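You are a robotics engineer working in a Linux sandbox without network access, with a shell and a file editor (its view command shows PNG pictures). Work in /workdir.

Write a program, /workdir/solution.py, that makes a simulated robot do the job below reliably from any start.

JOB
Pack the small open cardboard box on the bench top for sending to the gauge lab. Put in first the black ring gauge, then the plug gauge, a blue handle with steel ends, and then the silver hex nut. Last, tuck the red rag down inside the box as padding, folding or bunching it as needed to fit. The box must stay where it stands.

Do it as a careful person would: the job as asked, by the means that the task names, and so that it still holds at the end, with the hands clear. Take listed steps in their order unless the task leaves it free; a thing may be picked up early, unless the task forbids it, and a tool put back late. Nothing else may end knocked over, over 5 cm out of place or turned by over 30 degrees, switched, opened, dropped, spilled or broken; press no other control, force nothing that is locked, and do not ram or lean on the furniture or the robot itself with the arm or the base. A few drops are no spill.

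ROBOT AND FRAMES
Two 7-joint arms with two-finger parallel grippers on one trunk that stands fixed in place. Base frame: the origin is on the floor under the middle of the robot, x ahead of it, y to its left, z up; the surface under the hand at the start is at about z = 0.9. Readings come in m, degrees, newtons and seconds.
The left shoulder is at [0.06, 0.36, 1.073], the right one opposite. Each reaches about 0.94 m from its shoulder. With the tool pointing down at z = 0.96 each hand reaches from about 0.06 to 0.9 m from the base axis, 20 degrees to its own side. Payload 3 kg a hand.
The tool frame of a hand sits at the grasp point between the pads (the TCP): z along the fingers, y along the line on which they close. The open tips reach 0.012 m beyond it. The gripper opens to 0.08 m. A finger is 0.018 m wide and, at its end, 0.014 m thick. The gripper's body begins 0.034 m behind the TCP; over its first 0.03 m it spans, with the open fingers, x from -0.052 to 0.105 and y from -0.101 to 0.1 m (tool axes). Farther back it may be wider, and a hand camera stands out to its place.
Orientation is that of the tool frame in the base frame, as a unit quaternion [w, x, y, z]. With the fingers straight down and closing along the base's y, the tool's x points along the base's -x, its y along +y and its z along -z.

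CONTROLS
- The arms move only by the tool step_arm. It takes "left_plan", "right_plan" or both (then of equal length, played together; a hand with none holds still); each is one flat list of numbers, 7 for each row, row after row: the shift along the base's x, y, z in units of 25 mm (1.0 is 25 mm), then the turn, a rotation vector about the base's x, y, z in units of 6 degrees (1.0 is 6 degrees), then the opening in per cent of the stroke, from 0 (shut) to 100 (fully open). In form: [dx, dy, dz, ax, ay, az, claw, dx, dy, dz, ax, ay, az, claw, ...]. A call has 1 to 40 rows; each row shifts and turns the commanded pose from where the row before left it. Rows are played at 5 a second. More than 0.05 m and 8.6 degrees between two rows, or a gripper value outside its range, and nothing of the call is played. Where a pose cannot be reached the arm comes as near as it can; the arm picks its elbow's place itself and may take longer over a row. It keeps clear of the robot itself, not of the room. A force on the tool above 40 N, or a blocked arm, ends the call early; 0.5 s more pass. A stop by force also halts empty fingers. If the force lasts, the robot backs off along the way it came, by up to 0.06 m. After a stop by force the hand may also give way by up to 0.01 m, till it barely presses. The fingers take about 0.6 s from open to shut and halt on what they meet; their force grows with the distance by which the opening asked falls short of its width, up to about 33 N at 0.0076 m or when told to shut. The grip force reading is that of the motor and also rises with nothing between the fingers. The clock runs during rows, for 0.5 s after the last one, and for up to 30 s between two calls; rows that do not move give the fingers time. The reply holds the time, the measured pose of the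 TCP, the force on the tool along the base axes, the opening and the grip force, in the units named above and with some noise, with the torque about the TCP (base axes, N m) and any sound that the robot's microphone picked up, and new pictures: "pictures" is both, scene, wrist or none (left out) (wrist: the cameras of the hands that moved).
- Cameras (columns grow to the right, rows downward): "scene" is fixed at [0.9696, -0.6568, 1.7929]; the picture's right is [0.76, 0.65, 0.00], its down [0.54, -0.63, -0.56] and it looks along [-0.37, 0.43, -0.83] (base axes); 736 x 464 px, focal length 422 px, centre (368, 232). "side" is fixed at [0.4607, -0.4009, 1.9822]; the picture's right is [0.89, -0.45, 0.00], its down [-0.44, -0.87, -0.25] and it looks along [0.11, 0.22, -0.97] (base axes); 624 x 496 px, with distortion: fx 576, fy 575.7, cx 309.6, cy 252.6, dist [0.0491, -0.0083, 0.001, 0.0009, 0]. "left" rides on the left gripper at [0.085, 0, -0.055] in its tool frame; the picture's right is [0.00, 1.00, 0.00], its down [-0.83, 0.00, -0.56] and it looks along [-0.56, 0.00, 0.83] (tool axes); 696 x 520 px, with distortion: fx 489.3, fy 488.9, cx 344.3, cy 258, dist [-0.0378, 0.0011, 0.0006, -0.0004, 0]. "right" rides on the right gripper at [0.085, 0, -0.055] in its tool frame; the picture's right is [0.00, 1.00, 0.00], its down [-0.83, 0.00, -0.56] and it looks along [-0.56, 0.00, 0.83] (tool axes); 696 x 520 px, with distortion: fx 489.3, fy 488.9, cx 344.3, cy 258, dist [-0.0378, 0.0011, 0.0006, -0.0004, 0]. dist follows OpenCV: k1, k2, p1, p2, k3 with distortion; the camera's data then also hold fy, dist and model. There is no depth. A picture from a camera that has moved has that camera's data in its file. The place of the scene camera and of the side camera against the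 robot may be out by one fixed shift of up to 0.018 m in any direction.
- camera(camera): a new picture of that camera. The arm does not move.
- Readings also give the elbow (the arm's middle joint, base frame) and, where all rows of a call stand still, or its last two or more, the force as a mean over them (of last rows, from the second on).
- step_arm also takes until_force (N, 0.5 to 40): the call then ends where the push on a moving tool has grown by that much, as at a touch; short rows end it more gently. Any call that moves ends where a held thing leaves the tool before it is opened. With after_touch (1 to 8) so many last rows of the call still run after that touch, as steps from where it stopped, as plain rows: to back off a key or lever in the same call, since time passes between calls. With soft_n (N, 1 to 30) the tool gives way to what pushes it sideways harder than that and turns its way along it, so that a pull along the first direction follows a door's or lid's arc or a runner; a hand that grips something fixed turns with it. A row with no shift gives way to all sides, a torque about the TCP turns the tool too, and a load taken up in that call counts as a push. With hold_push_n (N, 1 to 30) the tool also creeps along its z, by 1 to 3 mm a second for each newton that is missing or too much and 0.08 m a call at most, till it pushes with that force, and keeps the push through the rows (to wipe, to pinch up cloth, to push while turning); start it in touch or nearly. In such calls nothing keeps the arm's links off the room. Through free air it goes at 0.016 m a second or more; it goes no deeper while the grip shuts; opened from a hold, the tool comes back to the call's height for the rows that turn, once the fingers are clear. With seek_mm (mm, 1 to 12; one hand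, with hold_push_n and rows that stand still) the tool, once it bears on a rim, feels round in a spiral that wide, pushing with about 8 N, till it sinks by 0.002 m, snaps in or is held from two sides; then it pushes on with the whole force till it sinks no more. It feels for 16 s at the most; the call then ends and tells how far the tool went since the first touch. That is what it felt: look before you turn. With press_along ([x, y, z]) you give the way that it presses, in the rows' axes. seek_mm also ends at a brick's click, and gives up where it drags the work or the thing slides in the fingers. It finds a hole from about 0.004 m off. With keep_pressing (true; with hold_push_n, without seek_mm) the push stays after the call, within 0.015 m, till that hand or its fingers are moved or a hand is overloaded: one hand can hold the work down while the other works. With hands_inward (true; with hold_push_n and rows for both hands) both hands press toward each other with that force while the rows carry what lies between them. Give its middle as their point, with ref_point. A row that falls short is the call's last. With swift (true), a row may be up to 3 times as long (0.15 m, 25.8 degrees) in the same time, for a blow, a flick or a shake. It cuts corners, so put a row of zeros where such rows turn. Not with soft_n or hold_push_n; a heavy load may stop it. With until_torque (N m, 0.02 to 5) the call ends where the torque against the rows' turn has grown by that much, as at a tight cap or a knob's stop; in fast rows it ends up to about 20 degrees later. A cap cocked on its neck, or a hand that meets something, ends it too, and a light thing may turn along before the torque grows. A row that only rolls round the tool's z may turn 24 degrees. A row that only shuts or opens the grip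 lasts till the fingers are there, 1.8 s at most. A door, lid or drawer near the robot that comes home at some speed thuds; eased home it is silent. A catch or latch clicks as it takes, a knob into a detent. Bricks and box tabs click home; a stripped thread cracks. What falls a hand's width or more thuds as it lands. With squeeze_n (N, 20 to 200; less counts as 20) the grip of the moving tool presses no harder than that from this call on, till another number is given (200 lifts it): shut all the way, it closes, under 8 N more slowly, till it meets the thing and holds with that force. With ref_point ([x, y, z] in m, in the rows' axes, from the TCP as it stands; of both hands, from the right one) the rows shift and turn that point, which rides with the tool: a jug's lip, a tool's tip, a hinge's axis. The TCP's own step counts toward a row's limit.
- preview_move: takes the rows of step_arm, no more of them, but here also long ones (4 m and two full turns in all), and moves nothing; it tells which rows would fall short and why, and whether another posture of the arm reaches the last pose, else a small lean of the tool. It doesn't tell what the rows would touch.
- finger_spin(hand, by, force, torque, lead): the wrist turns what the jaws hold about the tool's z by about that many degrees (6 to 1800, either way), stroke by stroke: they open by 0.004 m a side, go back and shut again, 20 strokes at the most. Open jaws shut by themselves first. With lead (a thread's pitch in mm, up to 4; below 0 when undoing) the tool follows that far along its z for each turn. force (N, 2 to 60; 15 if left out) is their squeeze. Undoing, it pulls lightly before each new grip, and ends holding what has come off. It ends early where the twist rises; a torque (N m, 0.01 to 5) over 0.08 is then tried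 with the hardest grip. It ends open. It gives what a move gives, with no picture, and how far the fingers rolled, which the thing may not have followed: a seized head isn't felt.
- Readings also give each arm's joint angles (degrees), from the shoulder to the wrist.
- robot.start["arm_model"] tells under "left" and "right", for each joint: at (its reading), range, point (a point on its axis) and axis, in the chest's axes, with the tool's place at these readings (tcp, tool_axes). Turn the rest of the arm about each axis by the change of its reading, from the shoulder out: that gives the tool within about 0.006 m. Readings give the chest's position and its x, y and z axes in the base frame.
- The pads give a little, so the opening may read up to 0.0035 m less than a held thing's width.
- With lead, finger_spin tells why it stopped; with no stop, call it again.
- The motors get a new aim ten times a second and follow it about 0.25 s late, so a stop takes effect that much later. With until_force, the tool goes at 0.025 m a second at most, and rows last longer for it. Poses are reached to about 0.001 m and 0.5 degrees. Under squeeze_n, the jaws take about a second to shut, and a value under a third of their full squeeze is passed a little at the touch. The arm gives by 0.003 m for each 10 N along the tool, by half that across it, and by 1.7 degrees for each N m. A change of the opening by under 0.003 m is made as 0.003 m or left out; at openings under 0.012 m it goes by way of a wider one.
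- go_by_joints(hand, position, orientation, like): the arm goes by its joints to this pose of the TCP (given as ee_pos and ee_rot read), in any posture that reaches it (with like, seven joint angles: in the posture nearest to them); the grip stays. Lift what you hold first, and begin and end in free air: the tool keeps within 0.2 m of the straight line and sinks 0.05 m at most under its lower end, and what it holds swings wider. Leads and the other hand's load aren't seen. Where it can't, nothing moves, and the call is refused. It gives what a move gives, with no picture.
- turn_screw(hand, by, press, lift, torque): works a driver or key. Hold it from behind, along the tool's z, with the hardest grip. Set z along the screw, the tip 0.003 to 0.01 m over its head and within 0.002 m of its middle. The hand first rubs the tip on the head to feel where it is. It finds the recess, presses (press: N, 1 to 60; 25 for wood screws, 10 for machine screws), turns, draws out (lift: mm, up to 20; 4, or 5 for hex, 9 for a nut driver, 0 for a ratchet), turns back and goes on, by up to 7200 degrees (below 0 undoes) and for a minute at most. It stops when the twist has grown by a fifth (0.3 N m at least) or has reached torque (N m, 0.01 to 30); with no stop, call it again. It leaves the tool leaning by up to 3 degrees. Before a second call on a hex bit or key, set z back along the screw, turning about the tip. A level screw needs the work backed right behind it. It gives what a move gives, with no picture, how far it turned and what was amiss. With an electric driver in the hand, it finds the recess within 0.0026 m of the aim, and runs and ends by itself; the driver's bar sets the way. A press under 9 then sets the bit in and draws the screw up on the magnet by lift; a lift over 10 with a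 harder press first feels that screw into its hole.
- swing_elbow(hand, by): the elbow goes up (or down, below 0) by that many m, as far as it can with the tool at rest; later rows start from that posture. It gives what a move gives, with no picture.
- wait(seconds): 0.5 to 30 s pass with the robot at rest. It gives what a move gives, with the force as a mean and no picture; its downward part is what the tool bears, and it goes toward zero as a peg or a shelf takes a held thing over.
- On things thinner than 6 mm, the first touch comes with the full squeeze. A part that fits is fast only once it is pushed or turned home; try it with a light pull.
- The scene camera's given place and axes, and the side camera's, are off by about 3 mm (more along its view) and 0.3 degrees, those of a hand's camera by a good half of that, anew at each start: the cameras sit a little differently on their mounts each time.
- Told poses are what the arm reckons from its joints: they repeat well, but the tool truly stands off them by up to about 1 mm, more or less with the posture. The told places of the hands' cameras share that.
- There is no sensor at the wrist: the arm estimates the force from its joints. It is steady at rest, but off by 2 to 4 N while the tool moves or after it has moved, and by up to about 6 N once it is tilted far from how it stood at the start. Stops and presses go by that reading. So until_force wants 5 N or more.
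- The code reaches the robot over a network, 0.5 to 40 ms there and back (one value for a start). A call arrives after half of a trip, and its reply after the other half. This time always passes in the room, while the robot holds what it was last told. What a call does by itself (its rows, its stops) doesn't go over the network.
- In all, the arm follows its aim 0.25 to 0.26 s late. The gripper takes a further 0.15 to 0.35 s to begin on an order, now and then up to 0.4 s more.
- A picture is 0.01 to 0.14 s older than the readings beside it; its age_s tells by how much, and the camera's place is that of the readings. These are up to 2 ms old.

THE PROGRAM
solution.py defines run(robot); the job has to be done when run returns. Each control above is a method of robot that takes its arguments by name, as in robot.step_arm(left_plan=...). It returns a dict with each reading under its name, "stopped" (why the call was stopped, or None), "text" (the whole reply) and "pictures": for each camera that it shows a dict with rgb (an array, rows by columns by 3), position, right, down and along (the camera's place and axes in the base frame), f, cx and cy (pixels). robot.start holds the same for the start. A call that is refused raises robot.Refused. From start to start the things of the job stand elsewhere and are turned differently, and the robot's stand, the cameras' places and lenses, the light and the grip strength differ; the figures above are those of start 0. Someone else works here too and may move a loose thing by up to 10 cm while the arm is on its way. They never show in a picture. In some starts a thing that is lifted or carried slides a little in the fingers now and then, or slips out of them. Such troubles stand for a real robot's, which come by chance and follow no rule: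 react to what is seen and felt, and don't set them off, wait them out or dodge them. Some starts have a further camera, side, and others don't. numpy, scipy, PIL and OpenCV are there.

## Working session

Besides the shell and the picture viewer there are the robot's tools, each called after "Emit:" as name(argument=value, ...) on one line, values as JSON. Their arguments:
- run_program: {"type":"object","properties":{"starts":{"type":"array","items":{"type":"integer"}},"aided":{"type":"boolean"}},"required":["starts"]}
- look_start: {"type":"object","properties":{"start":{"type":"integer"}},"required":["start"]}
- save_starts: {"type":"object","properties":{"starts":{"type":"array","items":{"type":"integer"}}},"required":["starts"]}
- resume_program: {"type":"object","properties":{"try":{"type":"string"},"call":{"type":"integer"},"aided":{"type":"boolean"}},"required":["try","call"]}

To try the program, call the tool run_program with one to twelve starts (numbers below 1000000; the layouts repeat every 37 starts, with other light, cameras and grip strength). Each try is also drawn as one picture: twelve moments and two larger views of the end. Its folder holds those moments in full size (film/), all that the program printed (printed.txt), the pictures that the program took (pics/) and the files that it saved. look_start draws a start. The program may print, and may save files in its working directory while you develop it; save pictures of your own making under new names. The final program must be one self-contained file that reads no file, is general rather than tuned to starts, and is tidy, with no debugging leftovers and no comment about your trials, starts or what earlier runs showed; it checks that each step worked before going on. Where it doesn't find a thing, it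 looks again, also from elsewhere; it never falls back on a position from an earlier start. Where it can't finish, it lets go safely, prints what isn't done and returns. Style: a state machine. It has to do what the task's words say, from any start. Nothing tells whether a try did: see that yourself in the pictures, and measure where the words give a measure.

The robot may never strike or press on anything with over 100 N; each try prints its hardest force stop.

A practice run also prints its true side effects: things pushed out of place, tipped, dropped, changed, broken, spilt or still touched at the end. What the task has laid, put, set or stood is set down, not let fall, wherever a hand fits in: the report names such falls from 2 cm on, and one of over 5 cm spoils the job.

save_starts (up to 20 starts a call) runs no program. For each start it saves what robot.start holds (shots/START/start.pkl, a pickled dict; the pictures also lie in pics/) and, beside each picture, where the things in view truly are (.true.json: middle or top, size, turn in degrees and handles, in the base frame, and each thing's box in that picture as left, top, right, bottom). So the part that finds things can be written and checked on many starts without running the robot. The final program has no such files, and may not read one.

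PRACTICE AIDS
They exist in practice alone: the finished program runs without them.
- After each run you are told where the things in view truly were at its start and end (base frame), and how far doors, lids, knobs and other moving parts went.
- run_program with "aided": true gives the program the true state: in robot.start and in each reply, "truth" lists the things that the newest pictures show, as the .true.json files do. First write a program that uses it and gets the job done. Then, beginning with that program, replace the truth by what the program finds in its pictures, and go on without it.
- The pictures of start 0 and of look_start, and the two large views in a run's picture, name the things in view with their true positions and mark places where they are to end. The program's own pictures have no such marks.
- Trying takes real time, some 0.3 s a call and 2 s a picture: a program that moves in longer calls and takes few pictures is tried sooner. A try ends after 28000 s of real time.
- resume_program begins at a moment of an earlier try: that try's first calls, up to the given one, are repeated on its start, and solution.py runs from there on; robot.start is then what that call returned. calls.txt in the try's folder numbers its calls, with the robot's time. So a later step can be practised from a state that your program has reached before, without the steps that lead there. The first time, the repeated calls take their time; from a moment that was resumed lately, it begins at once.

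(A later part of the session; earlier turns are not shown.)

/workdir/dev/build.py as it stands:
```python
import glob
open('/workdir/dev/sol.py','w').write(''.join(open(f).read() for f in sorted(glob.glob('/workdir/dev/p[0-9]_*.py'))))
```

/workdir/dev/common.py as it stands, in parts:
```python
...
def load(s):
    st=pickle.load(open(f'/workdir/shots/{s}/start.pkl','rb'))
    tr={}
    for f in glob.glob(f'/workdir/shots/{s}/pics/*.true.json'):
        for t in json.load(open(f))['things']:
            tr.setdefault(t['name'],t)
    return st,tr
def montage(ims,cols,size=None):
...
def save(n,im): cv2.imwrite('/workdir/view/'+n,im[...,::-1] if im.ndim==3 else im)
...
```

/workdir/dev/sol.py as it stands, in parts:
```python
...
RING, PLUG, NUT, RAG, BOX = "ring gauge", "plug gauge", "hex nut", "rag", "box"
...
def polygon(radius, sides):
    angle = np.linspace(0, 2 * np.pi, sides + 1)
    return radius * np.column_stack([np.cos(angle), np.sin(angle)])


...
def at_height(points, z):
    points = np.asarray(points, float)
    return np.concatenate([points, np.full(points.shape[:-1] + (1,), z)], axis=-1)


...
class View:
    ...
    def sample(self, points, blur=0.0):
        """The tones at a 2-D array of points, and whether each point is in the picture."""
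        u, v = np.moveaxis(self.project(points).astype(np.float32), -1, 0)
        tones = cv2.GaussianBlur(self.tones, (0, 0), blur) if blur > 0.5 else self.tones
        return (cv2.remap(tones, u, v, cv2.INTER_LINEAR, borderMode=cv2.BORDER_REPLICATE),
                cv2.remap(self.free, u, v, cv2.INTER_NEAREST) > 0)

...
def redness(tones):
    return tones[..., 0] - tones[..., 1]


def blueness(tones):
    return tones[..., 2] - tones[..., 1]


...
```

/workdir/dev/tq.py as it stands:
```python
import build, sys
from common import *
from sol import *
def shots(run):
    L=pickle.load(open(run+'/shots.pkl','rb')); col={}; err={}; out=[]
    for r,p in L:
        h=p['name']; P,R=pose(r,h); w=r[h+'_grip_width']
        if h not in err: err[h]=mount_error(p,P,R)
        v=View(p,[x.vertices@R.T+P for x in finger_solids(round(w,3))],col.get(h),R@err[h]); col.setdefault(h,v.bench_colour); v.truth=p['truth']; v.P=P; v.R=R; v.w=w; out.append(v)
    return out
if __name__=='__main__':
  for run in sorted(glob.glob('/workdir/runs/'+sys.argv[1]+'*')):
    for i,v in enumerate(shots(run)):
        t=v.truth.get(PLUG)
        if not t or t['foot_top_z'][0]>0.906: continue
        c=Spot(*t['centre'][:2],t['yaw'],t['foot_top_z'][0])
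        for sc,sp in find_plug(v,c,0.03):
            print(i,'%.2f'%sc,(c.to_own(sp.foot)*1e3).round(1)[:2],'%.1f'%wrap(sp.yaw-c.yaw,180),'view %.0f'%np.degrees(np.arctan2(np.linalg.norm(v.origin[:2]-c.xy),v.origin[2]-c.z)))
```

Emit:
run_program(starts=[1,2,3,4], aided=true)

```text
start 1: the program ran to its end; ended at 914 s after 217 calls; force stops 0; side effects: none; picture: runs/007_start1/film.png
truly, at the start (base frame, m): ring gauge middle [0.868, 0.072, 0.91], turned -111.0 degrees; shipping box middle [0.757, -0.548, 0.935], turned -4.0 degrees; plug gauge middle [0.858, -0.112, 0.91], turned -165.0 degrees; hex nut middle [0.669, 0.001, 0.907], turned 89.0 degrees; shop rag middle [0.783, -0.252, 0.901], its own corners [[0.67, -0.163, 0.901], [0.692, -0.359, 0.901], [0.889, -0.338, 0.901], [0.867, -0.142, 0.901]], 100% lying open
truly, at the end (base frame, m): ring gauge middle [0.868, 0.072, 0.91], turned -111.0 degrees; shipping box middle [0.757, -0.548, 0.935], turned -4.0 degrees; plug gauge middle [0.858, -0.112, 0.91], turned -165.0 degrees; hex nut middle [0.669, 0.001, 0.907], turned 89.0 degrees; shop rag middle [0.783, -0.252, 0.901], its own corners [[0.67, -0.163, 0.901], [0.692, -0.359, 0.901], [0.889, -0.338, 0.901], [0.867, -0.142, 0.901]], 100% lying open; pen middle [0.74, -0.772, 0.905], turned -90.0 degrees; shaft middle [0.73, 0.383, 0.915], turned -90.0 degrees; shaft middle [0.729, 0.327, 0.915], turned -90.0 degrees; parts tray middle [0.73, 0.3, 0.912], turned -90.0 degrees; shaft middle [0.728, 0.273, 0.915], turned -90.0 degrees
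truly, parts that move: run-out tester crank turns from 0 (shut) to 360 (open) degrees: 0 at the start, 0 to 0 on the way, 0 at the end; run-out tester front roller turns from 0 (shut) to 360 (open) degrees: 0 at the start, 0 to 0 on the way, 0 at the end; run-out tester dial plunger slides from 0 (shut) to 6 (open) mm: -0 at the start, -0 to -0 on the way, -0 at the end; run-out tester rear roller turns from 0 (shut) to 360 (open) degrees: 0 at the start, 0 to 0 on the way, 0 at the end
3] 
    195 pic 88
      see plug gauge 0.79 [ 0.868 -0.109] 15 err [9.8 3.2] -0.1 tilt 0
      see hex nut 0.75 [0.669 0.001] 28 err [0. 0.] -1.0 tilt 0
    196 827.3 r 8  [0.6798, -0.0809, 1.1998] F [3.1, 0.0, -2.5] w 0.0801 q [-116, -69, 69, 60, 80, 118, -3] 
    197 pic 89
      see run-out tester 0.39 [1.003 0.079] 0 err [ 3.4 -0.6] 0.0 tilt None
      see ring gauge 0.55 [0.868 0.072] 0 err [0.5 0. ] 0.0 tilt 0
      see plug gauge 0.86 [ 0.867 -0.109] 15 err [9.2 2.7] -0.3 tilt 0
      see hex nut 0.88 [0.67  0.001] 28 err [ 1.  -0.5] -1.0 tilt 0
    198 835.8 r 22  [0.5795, -0.4614, 1.2499] F [1.2, 0.2, 0.0] w 0.0801 q [-138, -62, 66, 71, 50, 133, -51] 
    199 pic 90
    200 841.3 r 9  [0.4502, -0.4493, 1.2201] F [2.9, 0.3, -0.2] w 0.0801 q [-112, -77, 46, 119, 54, 119, -67] 
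    201 844.4 l 13  [0.5799, 0.2797, 1.1995] F [-1.4, 0.9, -1.4] w 0.0801 q [-117, -7, 121, 93, 7, 99, 4] 
    202 pic 91
      see parts tray 0.44 [0.734 0.3  ] 1 err [3.8 0.2] 0.8 tilt 0
    203 851.4 l 13  [0.6807, 0.1014, 1.199] F [-0.9, 1.2, -1.6] w 0.0801 q [-124, -30, 131, 68, 22, 92, 12] 
    204 pic 92
      see run-out tester 0.53 [1.006 0.082] 0 err [6.4 2. ] 0.0 tilt None
      see ring gauge 0.56 [0.87  0.073] 0 err [2.5 0.5] 0.0 tilt 0
      see plug gauge 0.93 [ 0.869 -0.112] 15 err [11.   0.1] -0.2 tilt 0
    205 859.2 l 13  [0.7199, 0.2004, 1.2004] F [-0.6, 2.4, -1.8] w 0.0801 q [-139, -40, 131, 50, 21, 105, -57] 
    206 pic 93
      see plug gauge 0.96 [ 0.868 -0.115] 14 err [10.1 -3. ] -1.0 tilt 0
    207 867.5 l 20  [0.6606, 0.0996, 1.2008] F [-1.9, 1.6, -0.5] w 0.0801 q [-115, -9, 138, 96, -6, 60, -143] 
    208 pic 94
    209 877.5 l 30  [0.4503, 0.4496, 1.2205] F [-1.1, 1.2, -1.6] w 0.0801 q [-136, 42, 140, 124, -25, 90, 12] 
    210 882.5 r 22  [0.7005, -0.1491, 1.1997] F [4.1, -0.5, -0.6] w 0.0801 q [-128, -65, 76, 46, 70, 122, -65] 
    211 pic 95
      see ring gauge 0.57 [0.868 0.073] 0 err [0.5 0.5] 0.0 tilt 0
    212 891.4 r 21  [0.7, -0.2995, 1.1997] F [3.1, 1.8, -1.3] w 0.0801 q [-103, -53, 76, 98, 61, 78, -208] 
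    213 pic 96
    214 903.3 r 38  [0.6785, -0.5013, 1.1998] F [3.8, -0.8, 0.9] w 0.0801 q [-150, -62, 75, 66, 72, 123, 18] 
    215 pic 97
      see box 0.82 [ 0.757 -0.548] -4 err [0.4 0.2] 0.0 tilt 0
    216 914.4 r 35  [0.6588, -0.5507, 1.1999] F [3.3, 0.1, 0.9] w 0.0801 q [-120, -45, 78, 102, 53, 72, -209] 
    217 pic 98
ring gauge: not seen: rag
FINISH ['ring gauge'] cpu 371
left: ['ring gauge', 'plug gauge', 'hex nut', 'rag']

start 2: the program ran to its end; ended at 152 s after 65 calls; force stops 0; side effects: none; picture: runs/007_start2/film.png
truly, at the start (base frame, m): ring gauge middle [0.681, 0.078, 0.91], turned -86.0 degrees; shipping box middle [0.778, -0.514, 0.935], turned 86.0 degrees; plug gauge middle [0.904, -0.048, 0.91], turned -81.0 degrees; hex nut middle [0.825, 0.017, 0.907], turned 49.0 degrees; shop rag middle [0.733, -0.202, 0.901], its own corners [[0.62, -0.113, 0.901], [0.642, -0.309, 0.901], [0.839, -0.288, 0.901], [0.817, -0.092, 0.901]], 100% lying open; shaft middle [0.682, 0.266, 0.915], turned -91.0 degrees; shaft middle [0.678, 0.323, 0.915], turned -90.0 degrees; parts tray middle [0.68, 0.35, 0.912], turned -90.0 degrees; shaft middle [0.679, 0.377, 0.915], turned -90.0 degrees
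truly, at the end (base frame, m): ring gauge middle [0.681, 0.078, 0.91], turned -86.0 degrees; shipping box middle [0.778, -0.514, 0.935], turned 86.0 degrees; plug gauge middle [0.904, -0.048, 0.91], turned -81.0 degrees; hex nut middle [0.825, 0.017, 0.907], turned 49.0 degrees; shop rag middle [0.733, -0.202, 0.901], its own corners [[0.62, -0.113, 0.901], [0.642, -0.309, 0.901], [0.839, -0.288, 0.901], [0.817, -0.092, 0.901]], 100% lying open; shaft middle [0.682, 0.266, 0.915], turned -91.0 degrees; shaft middle [0.678, 0.323, 0.915], turned -90.0 degrees; run-out tester front roller middle [0.95, 0.13, 0.97], turned to 0.0 degrees (shut 0.0, open 360.0); parts tray middle [0.68, 0.35, 0.912], turned -90.0 degrees; run-out tester crank middle [0.951, -0.029, 0.98], turned to 0.0 degrees (shut 0.0, open 360.0); shaft middle [0.679, 0.377, 0.915], turned -90.0 degrees; run-out tester rear roller middle [0.99, 0.13, 0.97], turned to 0.0 degrees (shut 0.0, open 360.0); shaft middle [0.68, 0.433, 0.915], turned -90.0 degrees
truly, parts that move: run-out tester crank turns from 0 (shut) to 360 (open) degrees: 0 at the start, 0 to 0 on the way, 0 at the end; run-out tester front roller turns from 0 (shut) to 360 (open) degrees: 0 at the start, 0 to 0 on the way, 0 at the end; run-out tester rear roller turns from 0 (shut) to 360 (open) degrees: 0 at the start, 0 to 0 on the way, 0 at the end; run-out tester dial plunger slides from 0 (shut) to 6 (open) mm: -0 at the start, -0 to -0 on the way, -0 at the end
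 0.0 c4 gap9.3
    49 132.3 r 10  [0.6812, 0.0768, 1.006] F [0.5, -0.2, 0.9] w 0.0799 q [25, 45, 16, 62, -12, 74, -40] 
    50 pic 20
      miss ring gauge
      miss ring gauge
ring gauge: it is not under the hand
RECOVER ['ring gauge'] cpu 40
    51 133.6 r 3  [0.681, 0.0767, 1.006] F [0.5, -0.1, 0.6] w 0.0799 q [25, 45, 16, 62, -12, 74, -40] 
SEARCH ['ring gauge'] cpu 40
    52 136.1 r 10  [0.636, 0.0462, 1.1271] F [-0.5, -0.1, 0.3] w 0.0799 q [28, 34, 11, 61, -6, 90, 3] 
    53 pic 21
APPROACH ['ring gauge'] cpu 41
      plan_grasp left [0.681, 0.078, 0.915, -70.0, 0.0, 0.0] op 0.08 skew 0.0 c4 gap9.3
      plan_grasp right [0.681, 0.078, 0.915, 80.0, 0.0, 0.0] op 0.08 skew 0.0 c4 gap9.3
    54 139.0 r 10  [0.6804, 0.0775, 1.0044] F [-0.3, -1.7, 0.0] w 0.0799 q [25, 45, 16, 62, -12, 74, -40] 
    55 pic 22
      miss ring gauge
      miss ring gauge
ring gauge: it is not under the hand
RECOVER ['ring gauge'] cpu 41
    56 140.3 r 3  [0.6805, 0.0774, 1.0047] F [-0.5, -1.8, 0.1] w 0.0799 q [25, 45, 16, 62, -12, 74, -40] 
SEARCH ['ring gauge'] cpu 41
    57 142.8 r 10  [0.6359, 0.0455, 1.1285] F [-0.1, -0.9, 1.6] w 0.0799 q [29, 35, 11, 60, -6, 91, 3] 
    58 pic 23
      see ring gauge 0.56 [0.682 0.078] 0 err [0.5 0. ] 0.0 tilt 0
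APPROACH ['ring gauge'] cpu 41
      plan_grasp left [0.682, 0.078, 0.915, -70.0, 0.0, 0.0] op 0.08 skew 0.0 c4 gap9.3
      plan_grasp right [0.682, 0.078, 0.915, 80.0, 0.0, 0.0] op 0.08 skew 0.0 c4 gap9.3
    59 145.7 r 10  [0.6815, 0.0784, 1.0051] F [0.9, -0.7, 0.0] w 0.0799 q [25, 46, 16, 62, -12, 74, -40] 
    60 pic 24
      miss ring gauge
      miss ring gauge
ring gauge: it is not under the hand
RECOVER ['ring gauge'] cpu 42
    61 146.9 r 3  [0.6813, 0.0786, 1.0052] F [1.0, -0.8, 0.1] w 0.0799 q [25, 46, 16, 62, -12, 74, -40] 
SEARCH ['ring gauge'] cpu 42
    62 149.5 r 10  [0.6365, 0.0453, 1.1277] F [0.9, -2.3, 1.0] w 0.0799 q [29, 35, 10, 60, -6, 91, 3] 
    63 pic 25
      see ring gauge 0.56 [0.682 0.079] 0 err [0.5 0.5] 0.0 tilt 0
APPROACH ['ring gauge'] cpu 42
      plan_grasp left [0.682, 0.079, 0.915, -70.0, 0.0, 0.0] op 0.08 skew 0.0 c4 gap9.3
      plan_grasp right [0.682, 0.079, 0.915, 80.0, 0.0, 0.0] op 0.08 skew 0.0 c4 gap9.3
    64 152.3 r 10  [0.6812, 0.0792, 1.0055] F [-0.2, -0.2, 0.7] w 0.0799 q [26, 46, 16, 61, -12, 74, -40] 
    65 pic 26
      miss ring gauge
      miss ring gauge
ring gauge: it is not under the hand
FINISH ['ring gauge'] cpu 42
left: ['ring gauge', 'plug gauge', 'hex nut', 'rag']

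start 3: the program ran to its end; ended at 246 s after 91 calls; force stops 0; side effects: none; picture: runs/007_start3/film.png
truly, at the start (base frame, m): ring gauge middle [0.717, 0.104, 0.91], turned -102.0 degrees; shipping box middle [0.725, -0.456, 0.935], turned 96.0 degrees; plug gauge middle [0.767, -0.02, 0.91], turned -148.0 degrees; hex nut middle [0.569, 0.034, 0.907], turned 139.0 degrees; shop rag middle [0.732, -0.202, 0.901], its own corners [[0.62, -0.113, 0.901], [0.642, -0.309, 0.901], [0.839, -0.288, 0.901], [0.817, -0.092, 0.901]], 100% lying open; shaft middle [0.682, 0.266, 0.915], turned -91.0 degrees
truly, at the end (base frame, m): ring gauge middle [0.727, -0.41, 0.914], turned 62.0 degrees; shipping box middle [0.725, -0.456, 0.935], turned 96.0 degrees; plug gauge middle [0.727, -0.505, 0.914], turned -175.0 degrees; hex nut middle [0.675, -0.432, 0.911], turned 66.0 degrees; shop rag middle [0.726, -0.469, 0.928], its own corners [[0.77, -0.377, 0.914], [0.758, -0.523, 0.909], [0.753, -0.529, 0.905], [0.78, -0.445, 0.917]], 37% lying open; wipes drawer middle [0.746, -0.5, 0.764], slid to -0.0 (shut 0.0, open 0.368); pen middle [0.749, -0.75, 0.905], turned -90.0 degrees; shaft middle [0.68, 0.433, 0.915], turned -90.0 degrees; shaft middle [0.679, 0.377, 0.915], turned -90.0 degrees; shaft middle [0.678, 0.323, 0.915], turned -90.0 degrees; parts tray middle [0.68, 0.35, 0.912], turned -90.0 degrees; shaft middle [0.682, 0.266, 0.915], turned -91.0 degrees
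truly, parts that move: run-out tester crank turns from 0 (shut) to 360 (open) degrees: 0 at the start, 0 to 0 on the way, 0 at the end; run-out tester front roller turns from 0 (shut) to 360 (open) degrees: 0 at the start, 0 to 0 on the way, 0 at the end; run-out tester dial plunger slides from 0 (shut) to 6 (open) mm: -0 at the start, -0 to -0 on the way, -0 at the end; run-out tester rear roller turns from 0 (shut) to 360 (open) degrees: 0 at the start, 0 to 0 on the way, 0 at the end; wipes drawer slides from 0 (shut) to 368 (open) mm: -0 at the start, -0 to -0 on the way, -0 at the end
56] -84 err [-2.2 -0.4] 0.0 tilt 0
      see hex nut 0.89 [ 0.674 -0.433] 6 err [-0.7 -1.4] 0.0 tilt 0
NEXT ['hex nut'] cpu 47
PINCH ['rag'] cpu 47
    72 202.8 r 14  [0.6624, -0.2178, 1.1645] F [2.2, -0.8, -3.8] w 0.042 q [8, 14, 7, 86, -2, 85, 1] 
    73 pic 22
      see rag 1.00 [ 0.733 -0.203] 96 err [ 1.3 -1.2] 0.0 tilt None
      plan_grasp right [0.733, -0.203, 0.915, 96.442, 0.0, 0.0] op 0.08 skew 0.0 c5 gap10.0
    74 206.8 r 15  [0.7345, -0.2042, 1.0039] F [0.9, -1.9, -0.6] w 0.08 q [1, 30, 15, 88, -9, 64, -79] 
    75 pic 23
    76 211.3 r 19 {'until_force': 7.0} [0.7336, -0.2023, 0.914] F [1.0, -1.3, 0.2] w 0.08 q [1, 36, 14, 92, -10, 54, -77] stopped in row 19 (right hand): the force on the tool changed by as much as was asked; the
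    77 212.2 r 2 {'hold_push_n': 6} [0.7332, -0.2024, 0.9137] F [0.7, -1.7, 6.2] w 0.08 q [1, 36, 14, 92, -10, 54, -77] 
    78 218.7 r 6 {'hold_push_n': 6} [0.7336, -0.2023, 0.9137] F [2.6, 0.0, 6.0] w 0.0028 q [1, 36, 14, 92, -10, 54, -77] 
    79 221.8 r 13  [0.7325, -0.2041, 1.1008] F [1.0, 0.0, -1.9] w 0.0028 q [0, 26, 16, 79, -7, 76, -80] 
LAY ['rag'] cpu 48
    80 225.6 r 16  [0.7524, -0.4536, 1.1504] F [1.7, 0.2, -1.5] w 0.0028 q [-15, 28, 10, 69, -5, 84, -101] 
      TRUTH rag [0.732, -0.202, 0.901] -> [0.752, -0.452, 1.103] None None 1.161 
    81 pic 24
    82 228.9 r 14  [0.7525, -0.4532, 1.0146] F [1.0, -0.4, -1.8] w 0.0028 q [-15, 30, 10, 85, -6, 66, -100] 
      TRUTH rag [0.752, -0.452, 1.103] -> [0.752, -0.452, 0.966] None None 1.025 
    83 pic 25
    84 231.5 r 10  [0.7071, -0.458, 0.9701] F [2.4, 0.5, -0.5] w 0.0028 q [-18, 24, 10, 101, -5, 55, -102] 
    85 233.4 r 7 {'until_force': 7.0} [0.6928, -0.4595, 0.9419] F [1.3, -0.8, 1.1] w 0.003 q [-18, 24, 10, 105, -5, 51, -102] 
    86 234.9 r 3  [0.6928, -0.4595, 0.942] F [2.4, -0.4, -0.4] w 0.0239 q [-18, 24, 10, 105, -6, 51, -102] 
    87 237.8 r 12  [0.6935, -0.4595, 1.02] F [0.9, -1.5, -2.7] w 0.024 q [-18, 19, 10, 101, -4, 61, -103] 
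INSPECT ['rag'] cpu 48
    88 241.9 r 18  [0.6757, -0.4503, 1.1092] F [0.6, -1.6, -2.4] w 0.024 q [-8, 15, 0, 92, 0, 78, 1] 
      TRUTH rag [0.752, -0.452, 0.966] -> [0.726, -0.469, 0.928] None None 0.969 
    89 pic 26
      see box 0.63 [ 0.724 -0.456] -84 err [-1.4 -0.2] 0.0 tilt 0
    90 245.6 r 13  [0.7281, -0.4486, 1.1146] F [1.2, -0.8, -0.8] w 0.024 q [-6, 32, 5, 67, -18, 94, -53] 
    91 pic 27
      see box 0.66 [ 0.724 -0.458] -84 err [-0.8 -1.6] 0.0 tilt 0
NEXT ['rag'] cpu 49
FINISH [] cpu 49
left: []

start 4: the program ran to its end; ended at 189 s after 73 calls; force stops 0; side effects: none; picture: runs/007_start4/film.png
truly, at the start (base frame, m): ring gauge middle [0.623, -0.038, 0.91], turned -152.0 degrees; shipping box middle [0.714, -0.473, 0.935], turned 1.0 degrees; plug gauge middle [0.85, 0.001, 0.91], turned 86.0 degrees; hex nut middle [0.576, -0.113, 0.907], turned 56.0 degrees; shop rag middle [0.733, -0.252, 0.901], its own corners [[0.62, -0.163, 0.901], [0.642, -0.359, 0.901], [0.839, -0.338, 0.901], [0.817, -0.142, 0.901]], 100% lying open; shaft middle [0.682, 0.216, 0.915], turned -91.0 degrees; shaft middle [0.678, 0.273, 0.915], turned -90.0 degrees; parts tray middle [0.68, 0.3, 0.912], turned -90.0 degrees; shaft middle [0.679, 0.327, 0.915], turned -90.0 degrees; shaft middle [0.68, 0.383, 0.915], turned -90.0 degrees; run-out tester front roller middle [0.95, 0.08, 0.97], turned to 0.0 degrees (shut 0.0, open 360.0); run-out tester dial plunger middle [0.998, 0.08, 0.993], slid to -0.0 (shut 0.0, open 0.006); run-out tester rear roller middle [0.99, 0.08, 0.97], turned to 0.0 degrees (shut 0.0, open 360.0)
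truly, at the end (base frame, m): ring gauge middle [0.648, -0.342, 0.911], turned 86.0 degrees; shipping box middle [0.714, -0.475, 0.935], turned 2.0 degrees; plug gauge middle [0.85, 0.001, 0.91], turned 86.0 degrees; hex nut middle [0.576, -0.113, 0.907], turned 56.0 degrees; shop rag middle [0.732, -0.251, 0.901], its own corners [[0.62, -0.163, 0.901], [0.642, -0.357, 0.9], [0.839, -0.338, 0.901], [0.817, -0.142, 0.901]], 100% lying open; shaft middle [0.68, 0.383, 0.915], turned -90.0 degrees; shaft middle [0.679, 0.327, 0.915], turned -90.0 degrees; run-out tester crank middle [0.951, -0.079, 0.98], turned to 0.0 degrees (shut 0.0, open 360.0); parts tray middle [0.68, 0.3, 0.912], turned -90.0 degrees; shaft middle [0.678, 0.273, 0.915], turned -90.0 degrees; valve spool middle [0.636, 0.737, 0.935], turned -29.0 degrees; shaft middle [0.682, 0.216, 0.915], turned -91.0 degrees
truly, parts that move: run-out tester front roller turns from 0 (shut) to 360 (open) degrees: 0 at the start, 0 to 0 on the way, 0 at the end; run-out tester dial plunger slides from 0 (shut) to 6 (open) mm: -0 at the start, -0 to -0 on the way, -0 at the end; run-out tester rear roller turns from 0 (shut) to 360 (open) degrees: 0 at the start, 0 to 0 on the way, 0 at the end; run-out tester crank turns from 0 (shut) to 360 (open) degrees: 0 at the start, 0 to 0 on the way, 0 at the end; roughness tester trace button slides from 0 (shut) to 5 (open) mm: -0 at the start, -0 to -0 on the way, -0 at the end; wipes drawer slides from 0 (shut) to 368 (open) mm: -0 at the start, -0 to -0 on the way, -0 at the end
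3413, 1.0043] F [-0.4, -0.9, 0.5] w 0.0796 q [-8, 11, 11, 115, -3, 55, -82] 
    58 pic 21
      miss ring gauge
      miss ring gauge
ring gauge: it is not under the hand
RECOVER ['ring gauge'] cpu 41
    59 161.0 r 3  [0.6467, -0.3414, 1.0047] F [-0.1, -0.8, 0.5] w 0.0796 q [-8, 11, 11, 115, -3, 55, -81] 
SEARCH ['ring gauge'] cpu 41
    60 164.9 r 17  [0.6526, -0.3411, 1.1333] F [-1.4, 0.1, -0.9] w 0.0796 q [-4, 21, 7, 79, -2, 100, 2] 
    61 pic 22
      see ring gauge 0.59 [ 0.647 -0.342] 0 err [-1.5  0.4] 0.0 tilt 1
APPROACH ['ring gauge'] cpu 41
      plan_grasp left [0.644, -0.339, 0.918, -230.0, 0.0, -45.0] op 0.08 skew 0.0 c66 gap8.1
      plan_grasp right [0.647, -0.342, 0.915, 85.0, 0.0, 0.0] op 0.08 skew 0.0 c5 gap9.4
    62 169.3 r 17  [0.6469, -0.3419, 1.0044] F [-0.1, 1.1, -0.2] w 0.0796 q [-11, 11, 13, 115, -3, 54, -82] 
    63 pic 23
      miss ring gauge
      miss ring gauge
ring gauge: it is not under the hand
RECOVER ['ring gauge'] cpu 41
    64 170.6 r 3  [0.647, -0.3418, 1.0047] F [0.0, 1.1, -0.3] w 0.0796 q [-11, 11, 13, 115, -3, 54, -81] 
SEARCH ['ring gauge'] cpu 42
    65 174.6 r 17  [0.6512, -0.3415, 1.1333] F [-1.9, -0.1, -1.9] w 0.0796 q [-3, 20, 6, 79, -2, 100, 2] 
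    66 pic 24
      see ring gauge 0.60 [ 0.647 -0.341] 0 err [-1.   0.9] 0.0 tilt 1
APPROACH ['ring gauge'] cpu 42
      plan_grasp left [0.644, -0.338, 0.918, -230.0, 0.0, -45.0] op 0.08 skew 0.0 c65 gap8.5
      plan_grasp right [0.647, -0.341, 0.915, 85.0, 0.0, 0.0] op 0.08 skew 0.0 c5 gap9.4
    67 178.9 r 17  [0.6467, -0.3416, 1.0048] F [-1.7, 1.0, -0.2] w 0.0796 q [-10, 11, 12, 115, -3, 54, -81] 
    68 pic 25
      miss ring gauge
      miss ring gauge
ring gauge: it is not under the hand
RECOVER ['ring gauge'] cpu 42
    69 180.3 r 3  [0.6468, -0.3416, 1.0046] F [-1.6, 0.9, -0.4] w 0.0796 q [-10, 11, 12, 115, -3, 54, -81] 
SEARCH ['ring gauge'] cpu 42
    70 184.2 r 17  [0.6531, -0.3418, 1.1352] F [1.5, 0.0, 0.3] w 0.0796 q [-3, 21, 6, 78, -2, 101, 1] 
    71 pic 26
APPROACH ['ring gauge'] cpu 42
      plan_grasp left [0.644, -0.338, 0.918, -230.0, 0.0, -45.0] op 0.08 skew 0.0 c65 gap8.5
      plan_grasp right [0.647, -0.341, 0.915, 85.0, 0.0, 0.0] op 0.08 skew 0.0 c5 gap9.4
    72 188.6 r 17  [0.6465, -0.3414, 1.0041] F [-1.1, 0.3, 1.9] w 0.0796 q [-10, 11, 12, 115, -2, 55, -82] 
    73 pic 27
      miss ring gauge
      miss ring gauge
ring gauge: it is not under the hand
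FINISH ['ring gauge'] cpu 43
left: ['ring gauge', 'plug gauge', 'hex nut', 'rag']
```

```bash
cd /workdir/dev; cat > sh.py <<'EOF'
import sys; from common import *
# sh.py out RUN:START:idx,idx ...
ims=[]
for a in sys.argv[2:]:
    run,st,idx=a.split(':')
    L=pickle.load(open(f'/workdir/runs/{run}_start{st}/shots.pkl','rb'))
    for i in (range(len(L)) if idx=='all' else [int(i) for i in idx.split(',')]):
        ims.append(cv2.putText(L[i][1]['rgb'].copy(),f'{st}:{i}',(5,30),0,1,(255,255,0),2))
n=len(ims); save(sys.argv[1]+'.png',montage(ims,min(n,3 if n<=9 else 4),(480,360) if n<=9 else (360,270)))
EOF
python sh.py a 007:1:0,1,2 007:2:20,21 007:4:23 007:3:25,26,27; grep -n -B3 -A25 "^CARRY" ../runs/007_start4/printed.txt | cut -c1-190 | head -70; head -60 ../runs/007_start1/printed.txt | grep -v see | cut -c1-150
```

```text
47-    29 101.9 r 8 {'until_force': 7.0} [0.6228, -0.0383, 0.9154] F [-1.1, 0.1, -0.6] w 0.08 q [7, 30, 25, 104, -16, 49, -36] 
48-    30 103.4 r 3  [0.6228, -0.0383, 0.9153] F [-0.5, 0.2, -0.5] w 0.0585 q [7, 30, 25, 104, -16, 49, -36] 
49-    31 104.7 r 4  [0.6236, -0.0395, 0.95] F [-0.9, 0.2, -3.7] w 0.0585 q [7, 27, 26, 102, -14, 54, -37] 
50:CARRY ['ring gauge'] cpu 37
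51-      plan_stow right [0.672, -0.451, 0.927, -88.4, -15.0, 0.0] op 0.071 skew 0.0 c13 gap9.4
52-    32 110.2 r 28  [0.6651, -0.3846, 1.0181] F [0.0, 0.2, 0.0] w 0.0002 q [1, 19, -2, 99, -6, 73, 64] stopped in row 23 (right hand): the held thing left the tool; the commanded pose is n
53-ring gauge: the right hand was stopped on its way
54-RECOVER ['ring gauge'] cpu 37
55-    33 111.3 r 3  [0.665, -0.3846, 1.0178] F [-0.3, -1.1, -0.1] w 0.0 q [1, 19, -2, 99, -5, 73, 64] 
56-    34 113.0 r 3  [0.665, -0.3846, 1.0178] F [-0.3, -1.1, -0.1] w 0.0796 q [1, 19, -2, 99, -5, 73, 64] 
57-SEARCH ['ring gauge'] cpu 37
58-    35 116.7 r 16  [0.6705, -0.3849, 1.1346] F [-1.3, 0.3, 0.4] w 0.0796 q [-6, 25, 4, 73, -2, 102, 1] 
59-      TRUTH ring gauge [0.623, -0.038, 0.91] -> [0.648, -0.342, 0.911] 86.0 1  
60-      TRUTH box [0.714, -0.473, 0.935] -> [0.714, -0.475, 0.935] 2.0 0  
61-    36 pic 12
62-      see ring gauge 0.58 [ 0.648 -0.342] 0 err [-0.5  0.4] 0.0 tilt 1
63-APPROACH ['ring gauge'] cpu 38
64-      plan_grasp left [0.645, -0.338, 0.918, -235.0, 0.0, -45.0] op 0.08 skew 0.0 c67 gap9.2
65-      plan_grasp right [0.648, -0.342, 0.915, 85.0, 0.0, 0.0] op 0.08 skew 0.0 c5 gap9.4
66-    37 121.3 r 18  [0.6479, -0.3412, 1.0044] F [-0.5, -0.9, 1.5] w 0.0796 q [-11, 11, 13, 115, -3, 55, -81] 
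67-    38 pic 13
68-      miss ring gauge
69-      miss ring gauge
70-ring gauge: it is not under the hand
71-RECOVER ['ring gauge'] cpu 38
72-    39 122.6 r 3  [0.6484, -0.3413, 1.0046] F [-0.5, -0.9, 1.2] w 0.0796 q [-11, 11, 13, 115, -3, 55, -81] 
73-SEARCH ['ring gauge'] cpu 38
74-    40 126.6 r 17  [0.6528, -0.3415, 1.1348] F [0.6, -0.6, -1.5] w 0.0796 q [-3, 21, 6, 78, -2, 101, 1] 
75-    41 pic 14
SURVEY ['ring gauge'] cpu 0
    1 5.0 l 22  [0.4499, 0.4505, 1.2196] F [0.1, -0.5, 0.4] w 0.0801 q [14, -31, -20, 125, -10, 84, -3] 
    2 7.9 r 12  [0.5796, -0.1206, 1.1999] F [2.4, 0.1, -1.9] w 0.0801 q [11, 12, 13, 82, 3, 100, 25] 
    3 pic 0
    4 13.3 r 8  [0.6802, -0.0795, 1.2004] F [2.7, -1.0, 0.7] w 0.0801 q [16, 25, 12, 65, -5, 90, 27] 
    5 pic 1
    6 22.1 r 22  [0.5797, -0.46, 1.2499] F [1.2, -0.6, -0.5] w 0.0801 q [-8, 10, -1, 76, -4, 113, -10] 
    7 pic 2
    8 28.5 r 9  [0.4507, -0.4499, 1.2199] F [3.4, 0.1, -1.1] w 0.0801 q [-9, -28, -3, 125, -1, 83, -12] 
    9 31.6 l 13  [0.5799, 0.2787, 1.1996] F [-1.3, 1.4, -0.1] w 0.0801 q [20, 4, -13, 93, 2, 98, 8] 
    10 pic 3
    11 39.8 l 13  [0.6805, 0.101, 1.1992] F [-0.6, 1.6, -1.5] w 0.0801 q [27, 23, -7, 69, 3, 88, 22] 
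    12 pic 4
    13 46.9 l 13  [0.7198, 0.2007, 1.1998] F [-0.4, 1.1, -1.8] w 0.0801 q [17, 34, -2, 49, -6, 104, -46] 
    14 pic 5
    15 55.3 l 20  [0.6603, 0.0997, 1.2003] F [-0.8, 0.8, -0.2] w 0.0801 q [15, 7, 12, 96, -15, 62, -138] 
    16 pic 6
    17 65.4 l 30  [0.4507, 0.4497, 1.2198] F [-1.2, -0.4, -1.6] w 0.0801 q [-6, -29, -5, 125, -3, 83, -10] 
    18 70.3 r 22  [0.7003, -0.1494, 1.2001] F [4.6, -0.5, -0.9] w 0.0801 q [13, 33, 12, 51, -13, 104, -38] 
    19 pic 7
    20 79.1 r 21  [0.7004, -0.2999, 1.2] F [3.1, -0.1, -0.5] w 0.0801 q [-10, 3, 17, 102, -3, 55, -172] 
    21 pic 8
    22 91.0 r 38  [0.6785, -0.5014, 1.2004] F [1.9, -0.8, -0.1] w 0.0801 q [-9, 20, -9, 71, 10, 96, 43] 
    23 pic 9
    24 102.1 r 35  [0.659, -0.5503, 1.1999] F [3.2, 0.1, -0.7] w 0.0801 q [-21, 0, 4, 105, -1, 55, -177] 
    25 pic 10
RECOVER ['ring gauge'] cpu 44
SURVEY ['ring gauge'] cpu 44
    26 112.3 r 26  [0.5795, -0.1214, 1.1998] F [2.9, 0.5, -0.2] w 0.0801 q [1, 13, 25, 82, 1, 100, 26] 
    27 pic 11
    28 117.5 r 8  [0.6806, -0.0804, 1.2003] F [3.1, -0.1, 1.8] w 0.0801 q [8, 27, 24, 64, -11, 91, 29] 
    29 pic 12
    30 126.1 r 22  [0.5805, -0.46, 1.2506] F [2.4, -0.9, -1.6] w 0.0801 q [-18, 11, 10, 76, -4, 113, -9] 
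    31 pic 13
    32 132.2 r 9  [0.4503, -0.4499, 1.2196] F [3.5, -0.5, -0.7] w 0.0801 q [-22, -29, 7, 125, 3, 83, -16] 
    33 135.4 l 13  [0.5801, 0.2796, 1.2003] F [-1.5, 0.9, -1.2] w 0.0801 q [2, 4, 6, 92, 2, 99, 8] 
    34 pic 14
    35 143.4 l 13  [0.6808, 0.1007, 1.2] F [-0.9, 0.9, -1.8] w 0.0801 q [14, 24, 12, 68, -5, 90, 25] 
    36 pic 15
```

View /workdir/view/a.png

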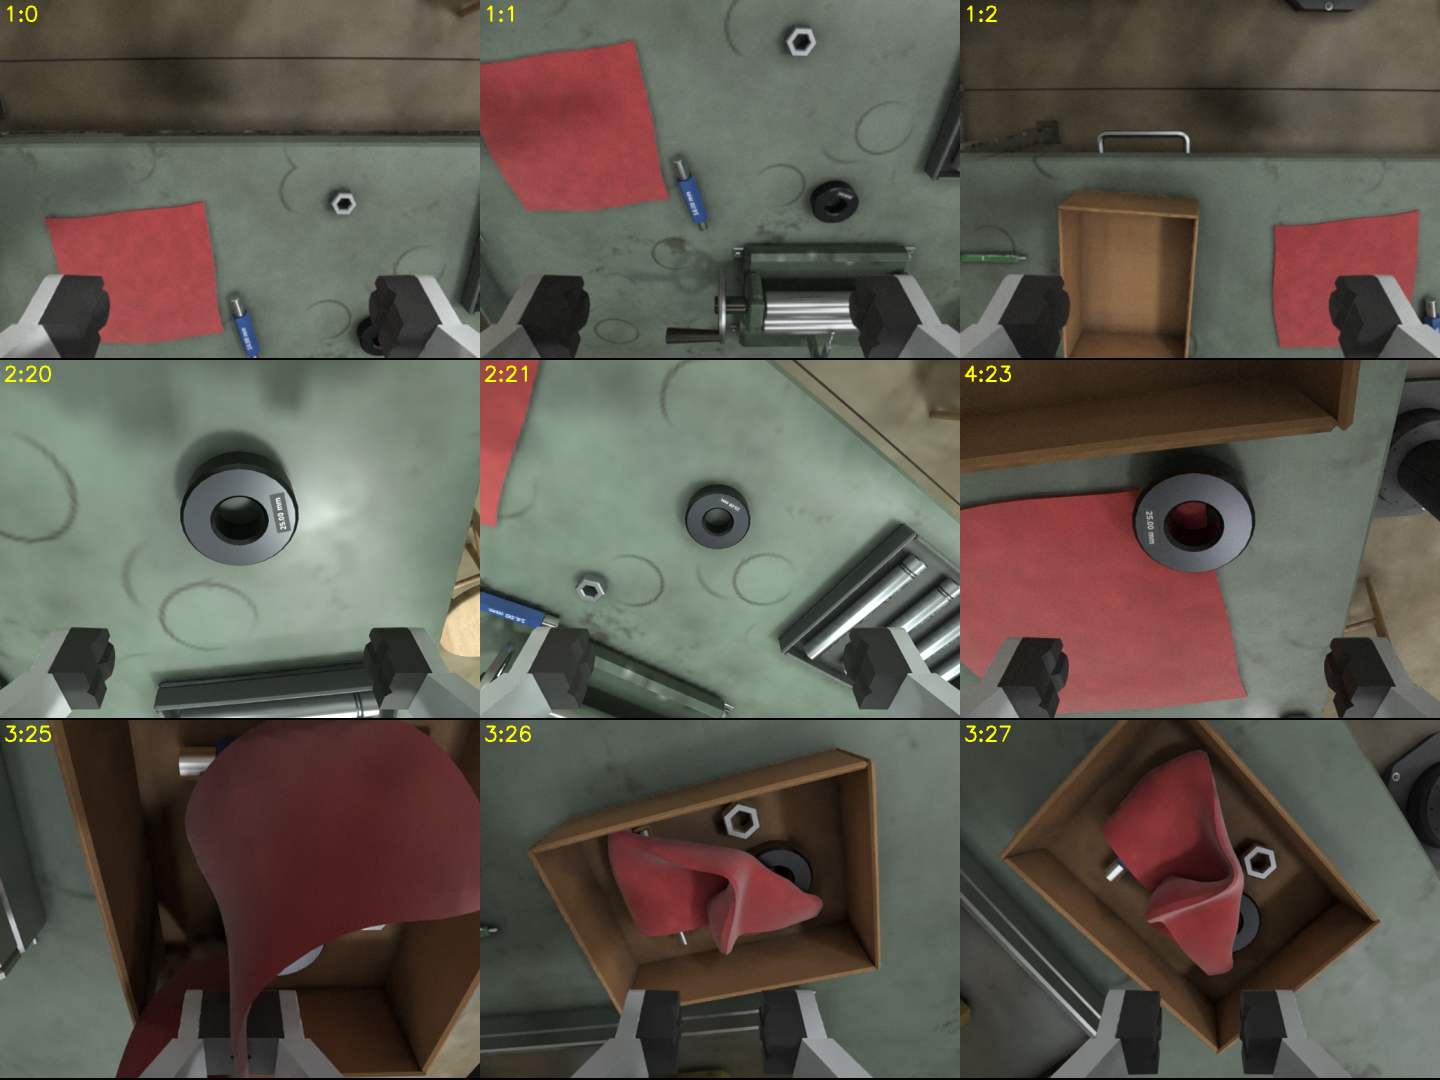

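```bash
cd /workdir/dev
cat > ts.py <<'EOF'
from tq import *
for run in sorted(glob.glob('/workdir/runs/00[67]*')):
    V=shots(run)[:28]; 
    for name,r,h in((RING,0.021,0.02),(NUT,0.012,0.015)):
        rows=[]
        for i,v in enumerate(V):
            t=v.truth.get(name)
            if not t or t['foot_top_z'][0]>0.906 or v.w<0.02: continue
            P=at_height(polygon(r,24)+t['centre'][:2],t['foot_top_z'][0]+h)[None]
            T,seen=v.sample(P)
            if seen.all(): rows.append((i,*np.median(T[0,:,1:2],0),np.median(redness(T)),np.median(blueness(T))))
        a=np.array(rows)
        if len(a): print(run[-10:],name,len(a),'G',np.percentile(a[:,1],[0,50,100]).round(2),'red',np.percentile(a[:,2],[0,50,100]).round(2),'blue',np.percentile(a[:,3],[0,10,50,100]).round(2))
EOF
python ts.py
```

```text
006_start0 ring gauge 8 G [-0.98 -0.64 -0.33] red [0.02 0.04 0.08] blue [0.12 0.13 0.18 0.2 ]
006_start0 hex nut 7 G [0.06 0.21 0.59] red [0.03 0.06 0.07] blue [0.08 0.08 0.1  0.13]
007_start1 ring gauge 11 G [-1.08 -0.89 -0.64] red [-0.05 -0.04  0.02] blue [0.13 0.14 0.15 0.16]
007_start1 hex nut 16 G [0.19 0.44 0.65] red [-0.05 -0.02  0.01] blue [0.11 0.11 0.14 0.15]
007_start2 ring gauge 24 G [-0.83 -0.36 -0.12] red [-0.    0.    0.02] blue [0.14 0.14 0.15 0.18]
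007_start2 hex nut 13 G [0.02 0.08 0.42] red [-0.02 -0.01 -0.  ] blue [0.08 0.09 0.09 0.12]
007_start3 ring gauge 16 G [-1.07 -0.73 -0.21] red [0.05 0.06 0.78] blue [0.08 0.12 0.13 0.15]
007_start3 hex nut 10 G [0.04 0.22 0.76] red [0.03 0.05 0.07] blue [0.09 0.09 0.11 0.12]
007_start4 ring gauge 22 G [-0.92 -0.44  0.01] red [0.03 0.04 0.05] blue [0.1  0.11 0.13 0.16]
007_start4 hex nut 4 G [-0.21  0.42  0.53] red [0.   0.02 0.02] blue [0.07 0.08 0.1  0.11]
```

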